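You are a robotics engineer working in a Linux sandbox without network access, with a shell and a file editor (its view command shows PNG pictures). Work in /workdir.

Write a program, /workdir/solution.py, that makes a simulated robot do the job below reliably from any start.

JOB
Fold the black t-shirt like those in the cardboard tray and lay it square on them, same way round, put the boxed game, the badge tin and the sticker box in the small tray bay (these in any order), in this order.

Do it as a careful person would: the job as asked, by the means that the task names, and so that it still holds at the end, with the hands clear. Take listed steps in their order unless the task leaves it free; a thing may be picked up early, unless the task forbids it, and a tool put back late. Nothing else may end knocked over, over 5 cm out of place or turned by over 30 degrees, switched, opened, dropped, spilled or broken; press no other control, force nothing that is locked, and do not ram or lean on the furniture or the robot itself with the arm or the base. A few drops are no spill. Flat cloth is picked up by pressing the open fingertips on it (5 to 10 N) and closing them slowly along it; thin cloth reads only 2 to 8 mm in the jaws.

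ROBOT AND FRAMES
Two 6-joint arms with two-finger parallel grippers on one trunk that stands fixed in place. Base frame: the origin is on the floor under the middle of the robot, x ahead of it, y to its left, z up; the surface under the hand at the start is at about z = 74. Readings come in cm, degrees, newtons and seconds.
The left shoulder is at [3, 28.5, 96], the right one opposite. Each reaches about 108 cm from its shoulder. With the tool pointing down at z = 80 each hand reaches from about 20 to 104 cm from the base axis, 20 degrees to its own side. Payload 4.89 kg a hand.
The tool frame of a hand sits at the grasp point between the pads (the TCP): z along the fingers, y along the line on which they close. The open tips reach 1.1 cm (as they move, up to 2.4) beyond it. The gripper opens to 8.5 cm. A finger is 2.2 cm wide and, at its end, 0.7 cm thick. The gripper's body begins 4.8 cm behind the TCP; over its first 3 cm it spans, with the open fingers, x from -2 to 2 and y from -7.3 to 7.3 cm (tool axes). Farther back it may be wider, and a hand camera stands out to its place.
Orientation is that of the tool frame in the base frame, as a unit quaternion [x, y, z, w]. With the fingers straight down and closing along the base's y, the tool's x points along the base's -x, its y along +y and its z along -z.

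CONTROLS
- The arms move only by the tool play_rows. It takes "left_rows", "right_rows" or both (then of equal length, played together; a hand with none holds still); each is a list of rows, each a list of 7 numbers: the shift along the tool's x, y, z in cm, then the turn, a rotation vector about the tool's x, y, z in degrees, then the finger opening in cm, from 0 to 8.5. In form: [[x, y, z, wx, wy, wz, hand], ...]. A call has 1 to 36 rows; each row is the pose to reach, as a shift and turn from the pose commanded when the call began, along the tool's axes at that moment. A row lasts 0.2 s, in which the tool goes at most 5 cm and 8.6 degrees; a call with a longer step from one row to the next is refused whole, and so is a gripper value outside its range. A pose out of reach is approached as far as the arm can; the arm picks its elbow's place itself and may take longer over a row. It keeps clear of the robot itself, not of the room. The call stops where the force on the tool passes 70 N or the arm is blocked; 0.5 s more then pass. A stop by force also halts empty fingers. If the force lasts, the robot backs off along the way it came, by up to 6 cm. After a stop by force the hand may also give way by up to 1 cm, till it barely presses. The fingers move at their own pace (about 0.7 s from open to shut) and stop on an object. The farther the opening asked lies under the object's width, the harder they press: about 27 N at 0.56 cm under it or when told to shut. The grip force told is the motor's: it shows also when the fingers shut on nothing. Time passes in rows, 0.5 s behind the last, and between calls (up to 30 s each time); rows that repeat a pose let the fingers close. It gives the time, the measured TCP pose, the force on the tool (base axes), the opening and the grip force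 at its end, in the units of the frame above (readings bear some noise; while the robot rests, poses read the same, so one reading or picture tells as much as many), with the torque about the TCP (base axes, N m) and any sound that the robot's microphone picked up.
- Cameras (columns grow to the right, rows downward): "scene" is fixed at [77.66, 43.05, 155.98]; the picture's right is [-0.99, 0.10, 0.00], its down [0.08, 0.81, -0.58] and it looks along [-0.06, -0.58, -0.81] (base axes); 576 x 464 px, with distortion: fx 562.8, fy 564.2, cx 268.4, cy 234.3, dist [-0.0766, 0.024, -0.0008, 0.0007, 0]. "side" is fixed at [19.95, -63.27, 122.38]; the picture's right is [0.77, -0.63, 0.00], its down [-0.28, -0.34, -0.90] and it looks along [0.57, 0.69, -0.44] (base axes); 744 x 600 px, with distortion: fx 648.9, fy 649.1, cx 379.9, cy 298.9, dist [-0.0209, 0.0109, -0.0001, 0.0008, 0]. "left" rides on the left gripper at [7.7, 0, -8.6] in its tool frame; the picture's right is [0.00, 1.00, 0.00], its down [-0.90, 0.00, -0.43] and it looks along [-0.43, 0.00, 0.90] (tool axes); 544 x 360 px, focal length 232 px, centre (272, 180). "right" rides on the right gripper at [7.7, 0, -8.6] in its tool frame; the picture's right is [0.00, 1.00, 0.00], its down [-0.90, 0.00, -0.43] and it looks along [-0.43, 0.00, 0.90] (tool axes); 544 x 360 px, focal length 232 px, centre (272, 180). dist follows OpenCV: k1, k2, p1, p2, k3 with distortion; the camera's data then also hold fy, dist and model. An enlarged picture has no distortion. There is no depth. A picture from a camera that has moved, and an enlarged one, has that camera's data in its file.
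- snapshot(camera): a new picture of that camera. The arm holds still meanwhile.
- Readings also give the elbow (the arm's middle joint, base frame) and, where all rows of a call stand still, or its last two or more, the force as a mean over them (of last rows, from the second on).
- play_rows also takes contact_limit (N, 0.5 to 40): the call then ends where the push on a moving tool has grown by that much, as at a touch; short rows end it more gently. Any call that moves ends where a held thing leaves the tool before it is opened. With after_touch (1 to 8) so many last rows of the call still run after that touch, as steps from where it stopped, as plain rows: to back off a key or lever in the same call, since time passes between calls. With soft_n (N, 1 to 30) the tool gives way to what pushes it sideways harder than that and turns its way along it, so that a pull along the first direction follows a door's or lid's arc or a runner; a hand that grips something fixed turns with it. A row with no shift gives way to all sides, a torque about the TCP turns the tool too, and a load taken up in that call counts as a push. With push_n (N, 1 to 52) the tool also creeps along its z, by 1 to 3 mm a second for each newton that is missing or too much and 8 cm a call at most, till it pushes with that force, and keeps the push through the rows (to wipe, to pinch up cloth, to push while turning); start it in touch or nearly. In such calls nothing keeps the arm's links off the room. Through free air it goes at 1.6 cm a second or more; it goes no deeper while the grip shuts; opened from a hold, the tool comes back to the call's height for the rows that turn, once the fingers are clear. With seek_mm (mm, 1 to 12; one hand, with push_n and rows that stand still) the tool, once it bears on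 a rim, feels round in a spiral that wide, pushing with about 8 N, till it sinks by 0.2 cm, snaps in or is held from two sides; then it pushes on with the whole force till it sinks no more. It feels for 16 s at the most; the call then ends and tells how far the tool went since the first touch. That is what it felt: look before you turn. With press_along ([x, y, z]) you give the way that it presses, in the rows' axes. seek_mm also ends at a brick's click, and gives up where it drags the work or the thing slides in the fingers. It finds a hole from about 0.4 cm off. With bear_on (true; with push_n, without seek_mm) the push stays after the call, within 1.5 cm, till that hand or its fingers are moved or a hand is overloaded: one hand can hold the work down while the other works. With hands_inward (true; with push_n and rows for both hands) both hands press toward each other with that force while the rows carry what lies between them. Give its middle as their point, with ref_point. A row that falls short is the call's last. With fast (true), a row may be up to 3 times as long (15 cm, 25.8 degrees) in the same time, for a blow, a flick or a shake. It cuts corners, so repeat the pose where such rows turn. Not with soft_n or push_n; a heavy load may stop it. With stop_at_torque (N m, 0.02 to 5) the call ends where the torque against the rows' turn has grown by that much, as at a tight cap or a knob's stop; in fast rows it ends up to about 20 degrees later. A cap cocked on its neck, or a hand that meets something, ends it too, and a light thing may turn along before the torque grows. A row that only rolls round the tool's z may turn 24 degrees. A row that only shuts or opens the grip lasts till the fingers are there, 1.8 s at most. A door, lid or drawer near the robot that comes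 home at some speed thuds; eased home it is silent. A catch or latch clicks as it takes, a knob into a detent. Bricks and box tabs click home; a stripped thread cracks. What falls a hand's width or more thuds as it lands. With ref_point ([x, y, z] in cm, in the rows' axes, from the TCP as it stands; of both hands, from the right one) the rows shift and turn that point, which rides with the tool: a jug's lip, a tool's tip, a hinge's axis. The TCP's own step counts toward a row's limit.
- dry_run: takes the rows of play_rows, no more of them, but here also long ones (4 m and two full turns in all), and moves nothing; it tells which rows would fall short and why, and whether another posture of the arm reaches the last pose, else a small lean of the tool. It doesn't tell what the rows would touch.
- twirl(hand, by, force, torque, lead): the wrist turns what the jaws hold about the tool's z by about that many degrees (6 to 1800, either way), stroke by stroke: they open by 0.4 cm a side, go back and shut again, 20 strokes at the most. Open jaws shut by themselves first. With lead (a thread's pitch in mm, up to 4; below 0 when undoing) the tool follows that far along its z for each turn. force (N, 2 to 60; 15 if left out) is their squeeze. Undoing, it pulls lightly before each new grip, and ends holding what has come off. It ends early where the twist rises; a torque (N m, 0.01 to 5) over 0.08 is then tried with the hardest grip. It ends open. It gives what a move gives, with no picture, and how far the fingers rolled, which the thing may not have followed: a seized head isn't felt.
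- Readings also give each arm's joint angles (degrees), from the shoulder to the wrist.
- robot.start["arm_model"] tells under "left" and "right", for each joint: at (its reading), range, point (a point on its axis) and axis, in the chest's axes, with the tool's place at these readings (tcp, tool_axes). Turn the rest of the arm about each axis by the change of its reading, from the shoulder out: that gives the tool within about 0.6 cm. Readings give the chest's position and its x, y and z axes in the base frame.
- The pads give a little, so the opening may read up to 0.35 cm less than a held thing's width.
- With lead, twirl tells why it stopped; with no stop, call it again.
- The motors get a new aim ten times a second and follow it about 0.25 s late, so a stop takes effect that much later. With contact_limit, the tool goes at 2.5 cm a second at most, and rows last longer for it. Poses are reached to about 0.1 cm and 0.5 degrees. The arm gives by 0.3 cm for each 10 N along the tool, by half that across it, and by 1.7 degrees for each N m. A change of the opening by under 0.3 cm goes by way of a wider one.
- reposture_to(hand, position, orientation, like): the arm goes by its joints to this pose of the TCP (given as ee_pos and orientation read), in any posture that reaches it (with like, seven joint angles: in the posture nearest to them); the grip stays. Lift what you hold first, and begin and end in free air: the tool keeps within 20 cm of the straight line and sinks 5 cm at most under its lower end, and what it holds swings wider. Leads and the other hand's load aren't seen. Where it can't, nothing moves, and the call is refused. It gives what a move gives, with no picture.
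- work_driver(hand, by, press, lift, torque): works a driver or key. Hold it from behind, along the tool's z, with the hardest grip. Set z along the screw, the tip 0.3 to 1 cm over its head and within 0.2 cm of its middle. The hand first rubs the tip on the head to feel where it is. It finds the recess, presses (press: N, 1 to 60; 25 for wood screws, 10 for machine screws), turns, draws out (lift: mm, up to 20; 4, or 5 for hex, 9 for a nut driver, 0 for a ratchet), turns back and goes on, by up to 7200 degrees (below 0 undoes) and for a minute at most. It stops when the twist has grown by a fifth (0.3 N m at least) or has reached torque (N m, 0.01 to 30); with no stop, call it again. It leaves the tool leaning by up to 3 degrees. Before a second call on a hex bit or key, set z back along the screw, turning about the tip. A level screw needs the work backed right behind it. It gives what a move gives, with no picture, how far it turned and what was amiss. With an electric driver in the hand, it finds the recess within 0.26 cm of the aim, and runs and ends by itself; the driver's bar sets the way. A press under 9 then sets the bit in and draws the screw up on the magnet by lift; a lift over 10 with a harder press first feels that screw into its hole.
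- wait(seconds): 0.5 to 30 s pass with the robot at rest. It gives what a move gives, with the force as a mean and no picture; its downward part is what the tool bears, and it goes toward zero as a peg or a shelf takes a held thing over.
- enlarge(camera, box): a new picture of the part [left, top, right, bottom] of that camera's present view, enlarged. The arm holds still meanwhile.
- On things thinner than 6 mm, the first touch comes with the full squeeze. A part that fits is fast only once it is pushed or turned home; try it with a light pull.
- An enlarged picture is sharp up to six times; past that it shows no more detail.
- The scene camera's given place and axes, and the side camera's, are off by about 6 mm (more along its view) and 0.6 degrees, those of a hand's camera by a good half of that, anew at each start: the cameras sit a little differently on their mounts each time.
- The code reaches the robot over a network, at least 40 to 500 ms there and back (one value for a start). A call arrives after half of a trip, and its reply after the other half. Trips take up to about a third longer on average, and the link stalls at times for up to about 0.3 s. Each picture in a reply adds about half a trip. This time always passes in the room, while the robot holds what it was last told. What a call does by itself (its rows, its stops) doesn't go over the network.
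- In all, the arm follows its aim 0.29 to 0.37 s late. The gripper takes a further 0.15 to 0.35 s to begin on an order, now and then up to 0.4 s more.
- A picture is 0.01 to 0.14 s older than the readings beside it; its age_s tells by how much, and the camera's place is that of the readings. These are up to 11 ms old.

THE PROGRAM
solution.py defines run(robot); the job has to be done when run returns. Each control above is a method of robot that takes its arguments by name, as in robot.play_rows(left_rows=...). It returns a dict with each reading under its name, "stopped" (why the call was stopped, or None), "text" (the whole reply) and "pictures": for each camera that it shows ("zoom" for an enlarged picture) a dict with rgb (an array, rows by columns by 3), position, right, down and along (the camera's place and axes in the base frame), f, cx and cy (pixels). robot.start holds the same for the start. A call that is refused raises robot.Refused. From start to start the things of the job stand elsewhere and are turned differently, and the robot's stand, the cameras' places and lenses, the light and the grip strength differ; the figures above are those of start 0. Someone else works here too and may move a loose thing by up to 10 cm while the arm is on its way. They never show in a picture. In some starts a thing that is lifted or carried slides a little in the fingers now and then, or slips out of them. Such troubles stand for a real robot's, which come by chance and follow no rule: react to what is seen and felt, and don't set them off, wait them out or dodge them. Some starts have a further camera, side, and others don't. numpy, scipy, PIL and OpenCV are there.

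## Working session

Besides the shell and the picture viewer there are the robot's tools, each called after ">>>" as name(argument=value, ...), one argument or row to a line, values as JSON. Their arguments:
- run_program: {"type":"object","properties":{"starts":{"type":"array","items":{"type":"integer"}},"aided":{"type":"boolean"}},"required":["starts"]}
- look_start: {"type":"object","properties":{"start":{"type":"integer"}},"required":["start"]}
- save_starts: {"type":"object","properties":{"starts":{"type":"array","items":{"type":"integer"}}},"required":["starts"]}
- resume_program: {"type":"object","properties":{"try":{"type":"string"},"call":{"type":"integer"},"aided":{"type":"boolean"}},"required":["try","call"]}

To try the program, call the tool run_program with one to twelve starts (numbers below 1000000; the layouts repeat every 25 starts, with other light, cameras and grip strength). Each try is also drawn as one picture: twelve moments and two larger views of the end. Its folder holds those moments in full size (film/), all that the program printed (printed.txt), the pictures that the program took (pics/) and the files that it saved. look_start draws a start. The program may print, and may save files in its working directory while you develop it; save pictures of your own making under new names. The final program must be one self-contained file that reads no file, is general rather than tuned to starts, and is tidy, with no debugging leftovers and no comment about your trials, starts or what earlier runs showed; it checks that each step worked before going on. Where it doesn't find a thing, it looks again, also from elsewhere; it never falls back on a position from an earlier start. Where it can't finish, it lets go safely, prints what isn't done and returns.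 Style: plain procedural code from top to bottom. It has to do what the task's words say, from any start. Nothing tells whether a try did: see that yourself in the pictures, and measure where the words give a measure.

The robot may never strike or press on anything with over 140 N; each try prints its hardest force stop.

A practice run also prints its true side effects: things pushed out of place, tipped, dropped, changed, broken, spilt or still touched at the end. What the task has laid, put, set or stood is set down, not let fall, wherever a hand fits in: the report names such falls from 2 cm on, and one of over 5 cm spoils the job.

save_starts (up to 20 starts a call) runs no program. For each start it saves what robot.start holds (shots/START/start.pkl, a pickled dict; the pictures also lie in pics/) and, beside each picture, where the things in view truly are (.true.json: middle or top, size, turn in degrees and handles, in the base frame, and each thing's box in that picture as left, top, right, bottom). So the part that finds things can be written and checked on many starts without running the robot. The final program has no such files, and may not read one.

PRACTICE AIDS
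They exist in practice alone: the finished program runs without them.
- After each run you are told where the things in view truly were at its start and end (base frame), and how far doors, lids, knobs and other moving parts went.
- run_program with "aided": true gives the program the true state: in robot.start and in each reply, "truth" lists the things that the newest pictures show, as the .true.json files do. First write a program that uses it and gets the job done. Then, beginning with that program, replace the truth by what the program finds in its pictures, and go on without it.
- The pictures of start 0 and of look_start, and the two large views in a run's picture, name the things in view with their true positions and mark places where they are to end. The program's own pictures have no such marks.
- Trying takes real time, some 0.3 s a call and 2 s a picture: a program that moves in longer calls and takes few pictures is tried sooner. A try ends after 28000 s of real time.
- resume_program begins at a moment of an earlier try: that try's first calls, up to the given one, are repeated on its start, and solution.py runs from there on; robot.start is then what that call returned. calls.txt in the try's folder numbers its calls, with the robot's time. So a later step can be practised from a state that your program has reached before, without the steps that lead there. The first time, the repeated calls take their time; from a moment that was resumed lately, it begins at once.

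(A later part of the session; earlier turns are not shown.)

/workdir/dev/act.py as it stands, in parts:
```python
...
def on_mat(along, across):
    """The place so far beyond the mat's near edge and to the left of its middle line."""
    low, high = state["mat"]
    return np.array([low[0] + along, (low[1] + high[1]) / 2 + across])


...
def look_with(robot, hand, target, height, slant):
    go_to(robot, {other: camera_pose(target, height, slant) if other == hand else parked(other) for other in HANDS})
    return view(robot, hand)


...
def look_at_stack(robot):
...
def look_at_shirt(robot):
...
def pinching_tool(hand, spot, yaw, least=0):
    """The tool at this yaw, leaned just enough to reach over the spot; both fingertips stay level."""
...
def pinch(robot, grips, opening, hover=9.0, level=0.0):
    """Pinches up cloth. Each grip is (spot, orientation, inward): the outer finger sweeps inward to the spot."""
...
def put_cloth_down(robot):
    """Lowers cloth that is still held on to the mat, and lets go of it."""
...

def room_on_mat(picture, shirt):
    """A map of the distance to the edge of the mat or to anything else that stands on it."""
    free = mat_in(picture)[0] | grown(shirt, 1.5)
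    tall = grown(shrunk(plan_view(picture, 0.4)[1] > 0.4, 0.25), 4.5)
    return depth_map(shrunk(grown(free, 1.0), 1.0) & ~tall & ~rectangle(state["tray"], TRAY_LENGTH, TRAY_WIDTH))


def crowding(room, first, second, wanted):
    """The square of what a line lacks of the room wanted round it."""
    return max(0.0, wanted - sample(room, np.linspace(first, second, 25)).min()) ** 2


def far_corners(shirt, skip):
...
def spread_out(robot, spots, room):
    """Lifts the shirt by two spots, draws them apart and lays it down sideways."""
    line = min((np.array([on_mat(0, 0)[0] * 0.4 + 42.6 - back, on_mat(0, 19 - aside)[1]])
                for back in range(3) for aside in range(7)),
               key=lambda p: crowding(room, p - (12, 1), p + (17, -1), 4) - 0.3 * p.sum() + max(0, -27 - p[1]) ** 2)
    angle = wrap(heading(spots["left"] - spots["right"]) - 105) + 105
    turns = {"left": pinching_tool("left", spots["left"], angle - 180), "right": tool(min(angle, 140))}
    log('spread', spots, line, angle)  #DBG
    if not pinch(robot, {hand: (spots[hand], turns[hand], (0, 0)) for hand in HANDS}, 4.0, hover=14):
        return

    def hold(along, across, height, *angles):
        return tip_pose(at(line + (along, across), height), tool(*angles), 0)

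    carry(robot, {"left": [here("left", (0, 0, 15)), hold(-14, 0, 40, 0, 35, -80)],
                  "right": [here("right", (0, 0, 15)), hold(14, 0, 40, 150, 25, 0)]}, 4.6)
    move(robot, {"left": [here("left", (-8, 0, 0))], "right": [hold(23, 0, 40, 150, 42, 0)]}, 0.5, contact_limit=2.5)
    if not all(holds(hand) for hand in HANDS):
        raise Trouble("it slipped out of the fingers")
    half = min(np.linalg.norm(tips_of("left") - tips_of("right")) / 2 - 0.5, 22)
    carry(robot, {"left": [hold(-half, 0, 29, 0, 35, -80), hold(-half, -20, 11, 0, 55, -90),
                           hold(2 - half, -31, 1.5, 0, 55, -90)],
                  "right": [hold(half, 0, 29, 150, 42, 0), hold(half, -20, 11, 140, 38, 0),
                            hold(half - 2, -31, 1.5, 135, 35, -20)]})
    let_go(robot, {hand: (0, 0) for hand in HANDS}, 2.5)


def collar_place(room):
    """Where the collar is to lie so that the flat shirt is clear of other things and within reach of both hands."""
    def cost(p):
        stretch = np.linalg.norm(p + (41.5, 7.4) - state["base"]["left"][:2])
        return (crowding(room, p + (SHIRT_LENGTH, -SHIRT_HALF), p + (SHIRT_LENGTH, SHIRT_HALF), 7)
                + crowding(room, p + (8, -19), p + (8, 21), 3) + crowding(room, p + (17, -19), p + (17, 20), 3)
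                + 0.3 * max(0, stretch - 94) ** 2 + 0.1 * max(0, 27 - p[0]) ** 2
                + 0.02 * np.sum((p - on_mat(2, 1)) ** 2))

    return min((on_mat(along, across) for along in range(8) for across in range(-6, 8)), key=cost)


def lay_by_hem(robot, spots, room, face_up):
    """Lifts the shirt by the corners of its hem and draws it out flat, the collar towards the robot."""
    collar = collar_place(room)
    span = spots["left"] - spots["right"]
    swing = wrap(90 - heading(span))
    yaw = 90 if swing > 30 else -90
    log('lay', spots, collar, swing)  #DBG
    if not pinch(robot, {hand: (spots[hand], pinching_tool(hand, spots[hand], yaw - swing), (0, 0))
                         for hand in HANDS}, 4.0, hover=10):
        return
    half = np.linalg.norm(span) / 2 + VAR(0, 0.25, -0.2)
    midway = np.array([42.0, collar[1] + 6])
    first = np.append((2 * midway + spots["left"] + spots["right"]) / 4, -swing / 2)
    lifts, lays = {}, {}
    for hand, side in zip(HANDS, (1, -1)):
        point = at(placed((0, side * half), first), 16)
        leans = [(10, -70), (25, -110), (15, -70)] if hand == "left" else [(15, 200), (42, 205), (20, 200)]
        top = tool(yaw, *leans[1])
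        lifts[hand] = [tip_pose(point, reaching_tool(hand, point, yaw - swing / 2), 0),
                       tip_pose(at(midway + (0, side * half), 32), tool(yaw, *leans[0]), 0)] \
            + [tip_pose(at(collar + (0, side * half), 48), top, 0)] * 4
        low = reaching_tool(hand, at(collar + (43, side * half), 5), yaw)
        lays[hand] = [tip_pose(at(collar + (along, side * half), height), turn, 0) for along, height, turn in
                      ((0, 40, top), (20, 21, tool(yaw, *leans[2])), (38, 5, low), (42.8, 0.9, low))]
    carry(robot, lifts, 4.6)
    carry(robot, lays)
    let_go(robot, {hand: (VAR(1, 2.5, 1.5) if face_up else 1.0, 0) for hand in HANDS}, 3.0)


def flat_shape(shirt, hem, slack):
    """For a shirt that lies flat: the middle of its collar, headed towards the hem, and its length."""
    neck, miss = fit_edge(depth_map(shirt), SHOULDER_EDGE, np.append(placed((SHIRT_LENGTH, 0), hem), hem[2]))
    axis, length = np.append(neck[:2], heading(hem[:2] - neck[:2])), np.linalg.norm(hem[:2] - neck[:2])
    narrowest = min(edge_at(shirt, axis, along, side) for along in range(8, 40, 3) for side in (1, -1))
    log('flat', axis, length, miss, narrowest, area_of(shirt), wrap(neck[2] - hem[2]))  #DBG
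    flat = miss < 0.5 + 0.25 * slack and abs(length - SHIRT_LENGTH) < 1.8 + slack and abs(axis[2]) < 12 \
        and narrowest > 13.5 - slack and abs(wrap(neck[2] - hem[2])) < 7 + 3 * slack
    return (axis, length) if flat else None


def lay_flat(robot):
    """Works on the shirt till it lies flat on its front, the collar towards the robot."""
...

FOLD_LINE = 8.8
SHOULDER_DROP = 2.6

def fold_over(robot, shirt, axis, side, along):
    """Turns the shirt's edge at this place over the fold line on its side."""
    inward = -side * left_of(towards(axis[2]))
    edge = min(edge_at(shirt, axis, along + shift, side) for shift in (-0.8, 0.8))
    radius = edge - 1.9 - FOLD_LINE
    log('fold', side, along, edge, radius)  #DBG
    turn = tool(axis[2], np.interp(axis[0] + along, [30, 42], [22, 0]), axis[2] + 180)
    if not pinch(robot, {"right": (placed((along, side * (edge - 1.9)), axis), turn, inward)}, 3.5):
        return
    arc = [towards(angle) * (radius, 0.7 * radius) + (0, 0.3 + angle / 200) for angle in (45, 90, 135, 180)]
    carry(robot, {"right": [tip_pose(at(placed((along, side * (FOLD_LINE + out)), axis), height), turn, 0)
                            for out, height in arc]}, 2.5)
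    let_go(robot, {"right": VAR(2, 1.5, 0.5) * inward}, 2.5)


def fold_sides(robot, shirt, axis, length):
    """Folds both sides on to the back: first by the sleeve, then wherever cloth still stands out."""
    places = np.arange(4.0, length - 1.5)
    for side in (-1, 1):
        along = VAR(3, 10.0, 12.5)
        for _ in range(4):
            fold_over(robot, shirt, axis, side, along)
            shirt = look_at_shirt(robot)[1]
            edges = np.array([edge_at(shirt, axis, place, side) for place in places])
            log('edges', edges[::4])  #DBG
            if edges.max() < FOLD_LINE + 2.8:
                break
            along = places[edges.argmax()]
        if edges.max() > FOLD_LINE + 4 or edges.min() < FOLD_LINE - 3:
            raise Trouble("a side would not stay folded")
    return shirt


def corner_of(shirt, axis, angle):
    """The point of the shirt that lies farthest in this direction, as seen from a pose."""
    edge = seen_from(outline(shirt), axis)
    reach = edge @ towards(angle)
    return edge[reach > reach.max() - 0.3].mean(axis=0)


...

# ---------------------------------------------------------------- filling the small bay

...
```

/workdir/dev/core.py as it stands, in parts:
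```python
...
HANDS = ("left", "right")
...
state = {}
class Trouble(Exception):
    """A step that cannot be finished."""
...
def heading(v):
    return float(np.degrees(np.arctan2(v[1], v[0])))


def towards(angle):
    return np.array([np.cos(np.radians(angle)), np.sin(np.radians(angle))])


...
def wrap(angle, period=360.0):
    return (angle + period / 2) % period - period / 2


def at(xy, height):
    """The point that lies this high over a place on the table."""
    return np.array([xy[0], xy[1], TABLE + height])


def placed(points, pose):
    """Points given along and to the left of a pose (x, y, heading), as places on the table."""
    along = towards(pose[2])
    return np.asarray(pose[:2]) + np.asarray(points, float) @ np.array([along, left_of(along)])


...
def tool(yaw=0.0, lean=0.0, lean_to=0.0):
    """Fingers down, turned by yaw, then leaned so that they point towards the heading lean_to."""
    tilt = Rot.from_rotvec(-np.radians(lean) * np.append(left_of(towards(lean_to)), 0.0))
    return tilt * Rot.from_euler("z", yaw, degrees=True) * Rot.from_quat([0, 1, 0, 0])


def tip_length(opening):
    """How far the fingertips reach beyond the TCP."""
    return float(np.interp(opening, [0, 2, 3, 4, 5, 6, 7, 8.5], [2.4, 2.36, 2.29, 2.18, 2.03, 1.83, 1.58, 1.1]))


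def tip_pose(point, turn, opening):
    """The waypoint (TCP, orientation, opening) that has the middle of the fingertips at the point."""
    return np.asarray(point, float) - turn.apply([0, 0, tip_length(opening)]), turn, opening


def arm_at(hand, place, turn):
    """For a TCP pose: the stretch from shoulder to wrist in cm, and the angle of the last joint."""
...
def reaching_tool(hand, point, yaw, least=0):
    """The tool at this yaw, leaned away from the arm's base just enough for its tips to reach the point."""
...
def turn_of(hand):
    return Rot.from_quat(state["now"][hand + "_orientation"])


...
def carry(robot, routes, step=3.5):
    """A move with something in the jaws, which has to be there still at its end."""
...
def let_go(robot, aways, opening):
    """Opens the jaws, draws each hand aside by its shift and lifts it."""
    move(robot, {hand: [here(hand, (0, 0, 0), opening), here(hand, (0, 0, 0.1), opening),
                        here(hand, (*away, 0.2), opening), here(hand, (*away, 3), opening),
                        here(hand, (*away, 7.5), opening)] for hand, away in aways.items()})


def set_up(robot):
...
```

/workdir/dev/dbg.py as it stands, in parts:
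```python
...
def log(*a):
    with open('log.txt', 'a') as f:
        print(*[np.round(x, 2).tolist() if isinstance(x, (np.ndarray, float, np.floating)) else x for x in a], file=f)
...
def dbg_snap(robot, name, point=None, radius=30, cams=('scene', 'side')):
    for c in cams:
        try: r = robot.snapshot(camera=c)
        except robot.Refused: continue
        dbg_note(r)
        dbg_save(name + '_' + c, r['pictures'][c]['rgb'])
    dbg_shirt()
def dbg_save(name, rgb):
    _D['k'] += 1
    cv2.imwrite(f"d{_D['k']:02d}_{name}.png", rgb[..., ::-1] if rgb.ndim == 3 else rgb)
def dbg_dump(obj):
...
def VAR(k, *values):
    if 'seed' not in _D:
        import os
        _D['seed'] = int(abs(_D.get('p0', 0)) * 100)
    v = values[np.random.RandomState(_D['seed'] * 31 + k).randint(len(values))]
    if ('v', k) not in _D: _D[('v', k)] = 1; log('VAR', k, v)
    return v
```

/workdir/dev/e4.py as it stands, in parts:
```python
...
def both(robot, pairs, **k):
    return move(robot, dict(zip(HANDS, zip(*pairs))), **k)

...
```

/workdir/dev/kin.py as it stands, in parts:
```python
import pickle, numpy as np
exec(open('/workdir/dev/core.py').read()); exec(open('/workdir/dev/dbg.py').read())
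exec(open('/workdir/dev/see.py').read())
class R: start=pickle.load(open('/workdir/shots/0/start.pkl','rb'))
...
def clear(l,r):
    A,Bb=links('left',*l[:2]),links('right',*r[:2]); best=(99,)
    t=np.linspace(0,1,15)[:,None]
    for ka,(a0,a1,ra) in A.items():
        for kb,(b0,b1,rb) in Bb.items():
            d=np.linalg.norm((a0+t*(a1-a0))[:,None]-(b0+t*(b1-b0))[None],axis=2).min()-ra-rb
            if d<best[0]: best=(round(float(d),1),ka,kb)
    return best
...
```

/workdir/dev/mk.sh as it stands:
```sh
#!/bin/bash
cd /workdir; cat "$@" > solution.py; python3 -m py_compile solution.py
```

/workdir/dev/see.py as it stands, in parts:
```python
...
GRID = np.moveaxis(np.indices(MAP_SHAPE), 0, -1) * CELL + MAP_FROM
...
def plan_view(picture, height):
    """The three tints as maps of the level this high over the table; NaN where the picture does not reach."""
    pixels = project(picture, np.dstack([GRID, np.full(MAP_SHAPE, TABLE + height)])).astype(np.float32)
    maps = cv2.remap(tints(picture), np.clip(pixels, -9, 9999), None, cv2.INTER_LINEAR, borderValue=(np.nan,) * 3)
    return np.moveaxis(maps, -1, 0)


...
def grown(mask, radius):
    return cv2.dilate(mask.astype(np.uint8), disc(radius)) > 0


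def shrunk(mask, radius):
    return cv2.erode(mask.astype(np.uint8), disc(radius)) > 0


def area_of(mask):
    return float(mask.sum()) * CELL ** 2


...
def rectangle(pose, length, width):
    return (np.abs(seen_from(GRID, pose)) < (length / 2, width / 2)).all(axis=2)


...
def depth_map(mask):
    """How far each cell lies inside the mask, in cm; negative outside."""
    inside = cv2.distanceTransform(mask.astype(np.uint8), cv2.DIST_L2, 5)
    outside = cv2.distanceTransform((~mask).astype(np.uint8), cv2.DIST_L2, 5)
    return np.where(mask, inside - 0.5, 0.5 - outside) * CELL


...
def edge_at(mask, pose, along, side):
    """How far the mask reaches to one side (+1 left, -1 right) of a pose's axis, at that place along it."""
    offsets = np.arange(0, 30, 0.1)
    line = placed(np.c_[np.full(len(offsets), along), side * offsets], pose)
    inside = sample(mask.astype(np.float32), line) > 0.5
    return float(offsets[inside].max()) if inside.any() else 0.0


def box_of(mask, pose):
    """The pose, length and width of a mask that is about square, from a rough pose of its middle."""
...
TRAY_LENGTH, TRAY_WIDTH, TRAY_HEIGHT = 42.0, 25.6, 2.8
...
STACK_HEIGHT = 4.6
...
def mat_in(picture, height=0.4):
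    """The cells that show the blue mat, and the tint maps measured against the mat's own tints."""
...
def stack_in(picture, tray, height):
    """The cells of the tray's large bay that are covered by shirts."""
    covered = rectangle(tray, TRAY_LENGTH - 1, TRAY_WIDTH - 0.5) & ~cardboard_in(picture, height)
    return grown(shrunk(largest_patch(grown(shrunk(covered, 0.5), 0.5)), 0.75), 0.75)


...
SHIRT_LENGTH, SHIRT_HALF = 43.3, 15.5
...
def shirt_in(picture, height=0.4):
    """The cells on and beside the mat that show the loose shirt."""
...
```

```bash
cd /workdir
cat > /tmp/k.py <<'E'
import sys; sys.path.insert(0,'/workdir/dev')
from kin import *
def search(pl,pr,yl,yr):
    res=[]
    for a,b in itertools.product(yl,yr):
        for la,lb in itertools.product(range(-32,33,4),range(-32,33,4)):
            l=tip_pose(at(pl,0),tool(a,la,a),4); r=tip_pose(at(pr,0),tool(b,lb,b),4)
            sl,sr=arm_at('left',*l[:2]),arm_at('right',*r[:2])
            if not(17<sl[0]<80 and 17<sr[0]<80 and abs(sl[1])<165 and abs(sr[1])<165): continue
            res.append((max(abs(la),abs(lb))+0.3*min(abs(la),abs(lb)),a,la,b,lb,l,r))
    res.sort(key=lambda x:x[0]); out=[]
    for x in res:
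        c=clear(x[5],x[6])
        if c[0]>3.5: out.append((x[1:5],c))
        if len(out)==1: break
    return out
for col in [(22.6,-43,0),(23.3,-34,0),(26.6,-39.6,0),(29.6,-46,0),(34,-26,0),(22.6,-48,15),(22.6,-38,15),(27,-48,15)]:
    col=np.array(col,float); print(col)
    for nm,al in (('shoulder',5.5),('hem',41),('fold',20.5)):
        pl,pr=placed([(al,7),(al,-7)],col); h=col[2]
        print('  ',nm,'across',search(pl,pr,(h,h+180),(h,h+180)),'along',search(pl,pr,(h+90,h-90),(h+90,h-90)),'mixed',search(pl,pr,(h+90,h-90),(h,h+180)))
E
python3 /tmp/k.py | sed 's/np.float64//g'
```

```text
[ 22.6 -43.    0. ]
   shoulder across [] along [(((-90.0), 28, (90.0), 24), (3.7, 'w3', 'sh'))] mixed [(((90.0), -24, (0.0), -24), (3.8, 'w3', 'sh'))]
   hem across [(((0.0), 28, (0.0), -20), (3.8, 'kn', 'kn'))] along [(((90.0), -20, (90.0), 0), (3.8, 'cam', 'w3'))] mixed [(((-90.0), 20, (0.0), 0), (6.4, 'w3', 'kn'))]
   fold across [(((0.0), 24, (0.0), -24), (3.8, 'kn', 'kn'))] along [(((-90.0), 0, (90.0), 4), (4.5, 'w2', 'w2'))] mixed [(((-90.0), 4, (0.0), 0), (3.7, 'w3', 'kn'))]
[ 23.3 -34.    0. ]
   shoulder across [] along [] mixed [(((-90.0), 4, (0.0), -16), (3.6, 'w2', 'w1'))]
   hem across [(((0.0), 24, (0.0), -24), (3.8, 'kn', 'kn'))] along [(((-90.0), 0, (90.0), 0), (5.3, 'w3', 'w2'))] mixed [(((-90.0), 4, (0.0), 0), (3.7, 'w3', 'kn'))]
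   fold across [(((0.0), 24, (0.0), -24), (3.8, 'kn', 'kn'))] along [(((-90.0), 0, (90.0), 0), (4.8, 'w2', 'w2'))] mixed [(((-90.0), 4, (0.0), 0), (3.7, 'w3', 'kn'))]
[ 26.6 -39.6   0. ]
   shoulder across [] along [(((-90.0), 0, (90.0), 20), (3.7, 'w2', 'sh'))] mixed [(((-90.0), 8, (0.0), -8), (4.4, 'w3', 'w2'))]
   hem across [(((0.0), 24, (0.0), -24), (3.8, 'kn', 'kn'))] along [(((90.0), -20, (90.0), 0), (3.8, 'cam', 'w3'))] mixed [(((-90.0), 20, (0.0), 0), (6.4, 'w3', 'kn'))]
   fold across [(((0.0), 24, (0.0), -24), (3.8, 'kn', 'kn'))] along [(((-90.0), 0, (90.0), 0), (4.3, 'w3', 'w2'))] mixed [(((-90.0), 4, (0.0), 0), (3.7, 'w3', 'kn'))]
[ 29.6 -46.    0. ]
   shoulder across [] along [(((-90.0), 4, (90.0), 4), (3.7, 'w2', 'w1'))] mixed [(((-90.0), 8, (0.0), 0), (4.1, 'w3', 'w2'))]
   hem across [] along [] mixed []
   fold across [(((0.0), 24, (0.0), -24), (3.8, 'kn', 'kn'))] along [(((-90.0), 4, (90.0), 0), (5.1, 'w3', 'w2'))] mixed [(((-90.0), 4, (0.0), 0), (3.7, 'w3', 'kn'))]
[ 34. -26.   0.]
   shoulder across [(((0.0), 24, (0.0), -24), (3.8, 'kn', 'kn'))] along [(((-90.0), 0, (90.0), 0), (5.5, 'w3', 'w2'))] mixed [(((-90.0), 4, (0.0), 0), (3.7, 'w3', 'kn'))]
   hem across [(((0.0), 24, (0.0), -24), (3.8, 'kn', 'kn'))] along [(((-90.0), 8, (90.0), 0), (7.0, 'w3', 'w3'))] mixed [(((-90.0), 8, (0.0), 0), (4.4, 'w3', 'kn'))]
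   fold across [(((0.0), -24, (0.0), 24), (3.8, 'kn', 'kn'))] along [(((-90.0), 0, (90.0), 0), (5.5, 'w2', 'w2'))] mixed [(((-90.0), 4, (0.0), 0), (3.7, 'w3', 'kn'))]
[ 22.6 -48.   15. ]
   shoulder across [] along [] mixed []
   hem across [(((15.0), 24, (15.0), -24), (3.8, 'kn', 'kn'))] along [(((-75.0), 0, (105.0), 0), (3.7, 'w3', 'w2'))] mixed [(((-75.0), 4, (15.0), 0), (3.7, 'w3', 'kn'))]
   fold across [(((15.0), 24, (15.0), -24), (3.6, 'w2', 'up'))] along [(((-75.0), 4, (105.0), 4), (3.8, 'w2', 'w1'))] mixed [(((-75.0), 8, (15.0), 0), (4.1, 'w3', 'w2'))]
[ 22.6 -38.   15. ]
   shoulder across [] along [(((-75.0), 28, (105.0), 24), (4.3, 'w3', 'sh'))] mixed [(((-75.0), 16, (15.0), -20), (3.6, 'w3', 'sh'))]
   hem across [(((15.0), -24, (15.0), 24), (3.8, 'kn', 'kn'))] along [(((-75.0), 0, (105.0), 0), (4.7, 'w2', 'w2'))] mixed [(((-75.0), 4, (15.0), 0), (3.7, 'w3', 'kn'))]
   fold across [(((15.0), 24, (15.0), -24), (3.8, 'kn', 'kn'))] along [(((-75.0), 0, (105.0), 4), (4.7, 'w2', 'w2'))] mixed [(((-75.0), 4, (15.0), 0), (3.7, 'w3', 'kn'))]
[ 27. -48.  15.]
   shoulder across [] along [] mixed [(((-75.0), 32, (15.0), -32), (3.6, 'w2', 'sh'))]
   hem across [(((15.0), 24, (15.0), -24), (3.8, 'kn', 'kn'))] along [(((-75.0), 8, (105.0), 0), (6.9, 'w3', 'w2'))] mixed [(((-75.0), 8, (15.0), 0), (4.4, 'w3', 'kn'))]
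   fold across [(((15.0), -24, (15.0), 24), (3.8, 'kn', 'kn'))] along [(((-75.0), 4, (105.0), 4), (4.4, 'w3', 'w2'))] mixed [(((-75.0), 4, (15.0), 4), (3.7, 'w3', 'kn'))]
```

```bash
cd /workdir && cat > /tmp/k.py <<'E'
import sys; sys.path.insert(0,'/workdir/dev')
from kin import *
cols=[(22,-43,0),(22,-34,0),(22,-39,0),(26.6,-39.6,0),(28,-46,0),(34,-26,0),(22,-45,10),(22,-40,10),(22,-35,5),(26,-46,10)]
res=[]
for a,b in [(-60,60),(-90,90),(-120,120),(-90,30),(-90,0),(-120,60)]:
  best=[]
  for la,ta,lb,tb in itertools.product((15,25,35),(-100,-130,-160),(20,30,40),(110,140,170)):
    w=99
    for col in cols:
        col=np.array(col,float); pl,pr=placed([(7,7),(7,-7)],col); h=col[2]
        for z in (2,9):
            l=tip_pose(at(pl,z),tool(a+h,la,ta+h),3); r=tip_pose(at(pr,z),tool(b+h,lb,tb+h),3)
            sl,sr=arm_at('left',*l[:2]),arm_at('right',*r[:2])
            w=min(w,80-sl[0]+3,sr[0]-13,170-abs(sl[1]),170-abs(sr[1]))
            if w>1: w=min(w,clear(l,r)[0])
        if w<=1: break
    best.append((round(w,1),la,ta,lb,tb))
  print(a,b,sorted(best,reverse=True)[:6])
E
python3 /tmp/k.py | sed 's/np.float64//g'; python3 - <<'E'
import json,glob
t=json.load(open(sorted(glob.glob('/workdir/shots/4/pics/*scene*.true.json'))[0]))
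t=t if isinstance(t,list) else t.get('things',t)
for x in t:
    if any(k in x['name'] for k in ('tub','folded','leaflet','caddy','t-shirt')): print({k:v for k,v in x.items() if k!='box'})
E
```

```text
-60 60 [(5.7, 35, -160, 40, 170), (5.7, 35, -160, 30, 170), (5.7, 35, -160, 20, 170), (5.4, 35, -130, 40, 170), (5.3, 35, -160, 40, 140), (5.2, 35, -160, 30, 140)]
-90 90 [(6.3, 25, -160, 40, 170), (5.7, 35, -160, 40, 170), (5.7, 35, -160, 30, 170), (5.7, 35, -160, 20, 170), (5.6, 25, -160, 30, 170), (5.2, 15, -160, 40, 170)]
-120 120 [(5.8, 25, -160, 40, 170), (5.7, 35, -160, 40, 170), (5.7, 35, -160, 30, 170), (5.2, 35, -130, 40, 170), (5.1, 25, -160, 30, 170), (4.7, 15, -160, 40, 170)]
-90 30 [(6.1, 25, -160, 40, 170), (5.7, 35, -160, 40, 170), (5.7, 35, -160, 30, 170), (5.7, 35, -160, 20, 170), (5.6, 25, -160, 30, 170), (5.2, 15, -160, 40, 170)]
-90 0 [(5.7, 35, -160, 40, 170), (5.7, 35, -160, 30, 170), (5.6, 35, -160, 20, 170), (5.6, 25, -160, 40, 170), (5.2, 25, -160, 30, 170), (5.2, 15, -160, 40, 170)]
-120 60 [(5.8, 25, -160, 40, 170), (5.7, 35, -160, 40, 170), (5.7, 35, -160, 30, 170), (5.4, 35, -160, 20, 170), (5.2, 35, -130, 40, 170), (5.1, 25, -160, 30, 170)]
{'name': 'black t-shirt', 'centre': [53.8, -15.6, 77.2], 'corners': [[43.7, -10.4, 74.3], [58.6, -27.3, 74.9], [63.5, -20.9, 76.5], [46.8, -5.6, 74.4]], 'top_z': 85.1, 'own_corners': [[45.9, -16.1, 74.1], [53.1, -15.1, 74.1], [58.7, -25.4, 74.1], [48.3, -7.9, 74.1]], 'lies_open': 0.2, 'neck': [62.2, -17.7, 74.5]}
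{'name': 'folded black t-shirt', 'centre': [53.1, 19.1, 77.5], 'size': [18.9, 22.9, 2.1], 'yaw': -86.0, 'tilt': 0, 'foot_top_z': [76.5, 78.6]}
{'name': 'swab tube', 'centre': [43.0, 39.5, 77.8], 'size': [2.4, 2.4, 7.6], 'yaw': -90.0, 'tilt': 0, 'foot_top_z': [74.0, 81.6]}
{'name': 'care caddy', 'centre': [67.6, 47.0, 75.5], 'size': [21.6, 25.2, 3.0], 'yaw': -90.0, 'tilt': 0, 'foot_top_z': [74.0, 77.0]}
{'name': 'folded black t-shirt', 'centre': [54.4, 19.8, 75.4], 'size': [18.9, 22.9, 2.1], 'yaw': -89.0, 'tilt': 0, 'foot_top_z': [74.2, 76.6]}
```

```bash
cd /workdir && cp dev/act.py dev/act_008.py && python3 - <<'E'
import re
s=open('dev/act.py').read()
a=s.index('def corner_of('); b=s.index('# ---------------------------------------------------------------- filling the small bay')
new='''def pinch_far_end(robot, shirt, pose, depth, tilt=0.0):
    """Pinches up both corners of the shirt's far end; gives the spots held, as seen from the pose, or None."""
    spots, grips = {}, {}
    for hand, side in zip(HANDS, (1, -1)):
        end = edge_at(shirt, pose + (0, 0, 90), 6.5 * side, -1)
        edge = edge_at(shirt, pose, end - 3.5, side)
        corner = placed((end - depth, side * (edge - 2)), pose)
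        yaw = pose[2] - side * (90 if lean_of(pinching_tool(hand, corner, pose[2] - 90 * side)) < 7 else 62)
        turn = pinching_tool(hand, corner, yaw, 3)
        deep = depth + lean_of(turn) / 30
        spots[hand] = np.array([end - deep, side * max(6.6, edge - 1.9 - lean_of(turn) / 40)])
        grips[hand] = (placed(spots[hand], pose), tool(0, tilt, pose[2] + 180) * tool().inv() * turn, towards(yaw - 90 * side))
        log('far end', hand, end, edge, spots[hand], lean_of(turn))  #DBG
    return spots if pinch(robot, grips, depth + 2.2) else None


def fold_in_half(robot, shirt, axis):
    """Takes the hem over to the shoulders."""
    for depth in (2.5, 3.2, 3.9):
        spots = pinch_far_end(robot, shirt, axis, depth)
        if spots:
            break
        shirt = look_at_shirt(robot)[1]
    else:
        raise Trouble("the hem could not be picked up")
    cramped = float(np.interp(axis[0], [24, 36], [1.0, 0.2]))
    routes = {hand: [] for hand in HANDS}
    for hand, side, lean, lean_to in zip(HANDS, (1, -1), (22, 32), (200, 170)):
        (begin, across), first = spots[hand], turn_of(hand)
        end = 2 * FOLDED_LENGTH + 1.2 - begin
        change = (tool(axis[2] - 90 * side, cramped * lean, axis[2] + lean_to) * first.inv()).as_rotvec()
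        for part, height in ((0.12, 6.5), (0.33, 12), (0.55, 14), (0.82, 9), (1.0, 2.0)):
            point = at(placed((begin + part * (end - begin), across), axis), height)
            routes[hand].append(tip_pose(point, Rot.from_rotvec(part * change) * first, 0))
    carry(robot, routes, 3.0)
    let_go(robot, {hand: -VAR(5, 2.5, 1.5) * towards(axis[2]) for hand in HANDS}, 3.0)


def lay_on_stack(robot, angle):
    """Lifts the folded shirt by its fold and lays it on the others collar first, which turns its front up."""
    stack = look_at_stack(robot)
    for depth in (VAR(6, 2.0, 2.7), 3.0, 3.4):
        shirt = look_at_shirt(robot)[1]
        pose, length, width = box_of(shirt, np.append(GRID[shirt].mean(axis=0), angle))
        log('packet', pose, length, width, area_of(shirt))  #DBG
        if not (19 < length < 27 and 15.5 < width < 23):
            raise Trouble("the fold did not come out square")
        spots = pinch_far_end(robot, shirt, pose, depth, VAR(7, 0, 8))
        if spots:
            break
    else:
        raise Trouble("the folded shirt could not be picked up")
    hang = length / 2 + np.mean([spot[0] for spot in spots.values()])

    def route(where, flip, steps):
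        return {hand: [tip_pose(at(placed(spots[hand] * (flip, 1) + (ahead, 0), where), height),
                                tool(0, lean, where[2]) * tool().inv() * tool(where[2] - 90 * side, 3, where[2] - 90 * side), 0)
                       for ahead, height, lean in steps] for hand, side in zip(HANDS, (1, -1))}

    lift = route(pose, 1, [(0, 6, 0), (-2, hang + 9, 0)])
    over = route(stack, -1, [(hang + 2, hang + 9, 0)] * 4)
    carry(robot, {hand: lift[hand] + over[hand] for hand in HANDS})
    dbg_snap(robot, 'hang')  #DBG
    lean = VAR(8, 0, 20)
    carry(robot, route(stack, -1, [(hang + 2, STACK_HEIGHT + hang + 1, 0), (hang - 1, STACK_HEIGHT + hang - 4, 0),
                                   (11, STACK_HEIGHT + 11, lean / 2), (4, STACK_HEIGHT + 5, lean),
                                   (0, STACK_HEIGHT + 1.3, lean)]), 2.5)
    let_go(robot, {hand: -VAR(9, 1.5, 0.5) * towards(stack[2]) for hand in HANDS}, 3.5)
    picture = look_with(robot, "left", stack[:2], 43, 6)
    log('end', stack, *box_of(stack_in(picture, state["tray"], 5.0), stack)); dbg_snap(robot, 'end')  #DBG


def fold_shirt(robot):
    for attempt in range(3):
        try:
            shirt, axis, length = lay_flat(robot)
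            fold_in_half(robot, fold_sides(robot, shirt, axis, length), axis)
            lay_on_stack(robot, axis[2])
            return
        except Trouble as trouble:
            log('TROUBLE', trouble)  #DBG
            put_cloth_down(robot)
            if state["now"]["t"] > 110: return  #DBG


'''
s=s[:a]+new+s[b:]
s=s.replace('FOLD_LINE = 8.8\nSHOULDER_DROP = 2.6','FOLD_LINE, FOLDED_LENGTH = 8.8, 22.7')
s=s.replace('VAR(2, 1.5, 0.5)','1.5').replace('VAR(3, 10.0, 12.5)','11.5').replace('VAR(0, 0.25, -0.2)','0.25').replace('VAR(1, 2.5, 1.5)','2.0')
a=s.index('def collar_place('); b=s.index('def flat_shape(')
s=s[:a]+'''def place_for_shirt(room):
    """The collar's place, headed towards the hem, that keeps the flat shirt clear of things and within reach."""
    def cost(pose):
        hem, shoulders, sleeves = placed([[(SHIRT_LENGTH, -SHIRT_HALF), (SHIRT_LENGTH, SHIRT_HALF)],
                                          [(8, -19), (8, 21)], [(17, -19), (17, 20)]], pose)
        stretch = np.linalg.norm(placed((41, 7), pose) - state["base"]["left"][:2])
        return (crowding(room, *hem, 7) + crowding(room, *shoulders, 6) + crowding(room, *sleeves, 6)
                + 0.1 * max(0, stretch - 90) ** 2 + 0.1 * max(0, 26 - pose[0]) ** 2
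                + 0.02 * np.sum((pose - np.append(on_mat(2, 1), 0)) ** 2))

    return min((np.append(on_mat(along, across), angle)
                for along in range(7) for across in range(-7, 7) for angle in (0, 3, 6, 9)), key=cost)


def lay_by_hem(robot, spots, room, face_up):
    """Lifts the shirt by the corners of its hem and draws it out flat, the collar towards the robot."""
    axis = place_for_shirt(room)
    span = spots["left"] - spots["right"]
    swing = wrap(90 + axis[2] - heading(span))
    yaw = axis[2] + (90 if swing > 30 else -90)
    log('lay', spots, axis, swing)  #DBG
    if not pinch(robot, {hand: (spots[hand], pinching_tool(hand, spots[hand], yaw - swing), (0, 0))
                         for hand in HANDS}, 4.0, hover=10):
        return
    half = np.linalg.norm(span) / 2 + 0.25
    midway = np.array([42.0, axis[1] + 6 + 0.3 * axis[2], axis[2]])
    first = np.append((2 * midway[:2] + spots["left"] + spots["right"]) / 4, axis[2] - swing / 2)
    lifts, lays = {}, {}
    for hand, side in zip(HANDS, (1, -1)):
        point = at(placed((0, side * half), first), 16)
        leans = [(10, -70), (25, -110), (15, -70)] if hand == "left" else [(15, 200), (42, 205), (20, 200)]
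        top = tool(yaw, *leans[1])
        lifts[hand] = [tip_pose(point, reaching_tool(hand, point, yaw - swing / 2), 0),
                       tip_pose(at(placed((0, side * half), midway), 32), tool(yaw, *leans[0]), 0)] \\
            + [tip_pose(at(placed((0, side * half), axis), 48), top, 0)] * 4
        low = reaching_tool(hand, at(placed((43, side * half), axis), 5), yaw)
        lays[hand] = [tip_pose(at(placed((along, side * half), axis), height), turn, 0) for along, height, turn in
                      ((0, 40, top), (20, 21, tool(yaw, *leans[2])), (38, 5, low), (42.8, 0.9, low))]
    carry(robot, lifts, 4.6)
    carry(robot, lays)
    let_go(robot, {hand: (2.0 if face_up else 1.0) * towards(axis[2]) for hand in HANDS}, 3.0)


'''+s[b:]
s=s.replace('abs(axis[2]) < 12','-8 < axis[2] < 17')
a=s.index('def room_on_mat('); b=s.index('def crowding(')
s=s[:a]+'''def room_on_mat(picture, shirt):
    """A map of the distance to anything that stands on the mat; its edge and the low tray count as farther off."""
    low, high = state["mat"]
    free = shrunk(grown(mat_in(picture)[0] | grown(shirt, 1.5), 1.0), 1.0)
    tall = grown(shrunk(plan_view(picture, 0.4)[1] > 0.4, 0.25), 4.5)
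    inside = ((GRID > low + 1) & (GRID < high - 1)).all(axis=2) \\
        & ~rectangle(state["tray"], TRAY_LENGTH + 2, TRAY_WIDTH + 2)
    things = tall | inside & ~free | (GRID[..., 0] > high[0])
    return np.minimum(-depth_map(things), depth_map(inside) + 4)


'''+s[b:]
s=s.replace('p + (17, -1), 4)','p + (17, -1), 7)')
open('dev/act.py','w').write(s)
s=open('dev/see.py').read()
s=s.replace('offsets = np.arange(0, 30, 0.1)','offsets = np.arange(0, 50, 0.1)')
open('dev/see.py','w').write(s)
s=open('dev/core.py').read()
s=s.replace('''def tip_length(''','''def lean_of(turn):
    return float(np.degrees(np.arccos(np.clip(-turn.apply([0, 0, 1])[2], -1, 1))))


def tip_length(''')
open('dev/core.py','w').write(s)
s=open('dev/dbg.py').read()
s=s.replace("rgb[..., ::-1] if rgb.ndim == 3 else rgb)","(rgb[..., ::-1] if rgb.ndim == 3 else rgb).astype(np.uint8))")
open('dev/dbg.py','w').write(s)
E
cat > dev/b.sh <<'E'
#!/bin/bash
cd /workdir; dev/mk.sh dev/core.py dev/dbg.py dev/see.py dev/act.py "$@"
E
chmod +x dev/b.sh; dev/b.sh
cat > /tmp/d.py <<'E'
import glob,os,pickle
exec(open('/workdir/solution.py').read()); os.makedirs('/tmp/m',exist_ok=True); os.chdir('/tmp/m')
class R: start=pickle.load(open('/workdir/shots/0/start.pkl','rb'))
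set_up(R)
import time
for d in sorted(glob.glob('/workdir/runs/008_*')):
    p=pickle.load(open(glob.glob(d+'/d04*pkl')[0],'rb')); state['mat']=p['mat']; state['tray']=p['tray']
    sh=shirt_in(p); room=room_on_mat(p,sh); t=time.time(); a=place_for_shirt(room)
    line = min((np.array([on_mat(0, 0)[0] * 0.4 + 42.6 - back, on_mat(0, 19 - aside)[1]])
                for back in range(3) for aside in range(7)),
               key=lambda p: crowding(room, p - (12, 1), p + (17, -1), 7) - 0.3 * p.sum() + max(0, -27 - p[1]) ** 2)
    old=[l for l in open(d+'/log.txt') if l.startswith(('lay ','spread '))]
    print(d[-8:],a.round(1),round(np.linalg.norm(placed((41, 7), a) - state["base"]["left"][:2]),1),line.round(1),[o.split('}')[1].strip() for o in old[:2]],round(time.time()-t,2))
E
python3 /tmp/d.py
```

```text
8_start0 [ 28.5 -38.5   6. ] 93.3 [ 53.2 -20.5] ['[53.2, -20.5] 121.88', '[26.5, -38.5] -100.15'] 0.04
_start12 [ 34.  -22.9   0. ] 90.1 [55.4 -4.9] ['[55.4, -4.88] 120.76', '[34.0, -22.88] -98.14'] 0.03
_start14 [ 22.2 -37.9   0. ] 92.7 [ 49.5 -20.9] ['[51.5, -19.88] 120.56', '[24.25, -38.88] 85.68'] 0.04
_start15 [ 23.2 -43.6   6. ] 93.9 [ 51.5 -25.6] ['[51.5, -25.62] 121.88', '[22.25, -42.62] -96.23'] 0.04
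_start16 [ 27.5 -33.5   3. ] 90.9 [ 53.6 -14.5] ['[53.6, -14.5] 120.26', '[29.5, -32.5] -90.56'] 0.03
_start18 [ 25. -32.   0.] 89.9 [ 51.4 -15. ] ['[51.4, -15.01] 120.26', '[26.0, -33.01] -100.12'] 0.04
_start23 [ 27.5 -49.6   3. ] 103.2 [ 51.6 -28.6] ['[51.6, -27.62] 118.71', '[27.5, -46.62] 86.96'] 0.04
8_start4 [ 32.2 -26.1   0. ] 90.9 [55.5 -8.1] ['[55.5, -5.12] 119.96', '[33.25, -26.12] -99.56'] 0.04
8_start7 [ 27.  -46.2   6. ] 98.3 [ 53.4 -26.2] ['[53.4, -25.25] 119.74', '[27.0, -42.25] 85.29'] 0.04
8_start8 [ 22.5 -40.9   9. ] 89.2 [ 51.6 -14.9] ['[51.6, -14.88] 121.07', '[22.5, -33.88] -98.22'] 0.04
```

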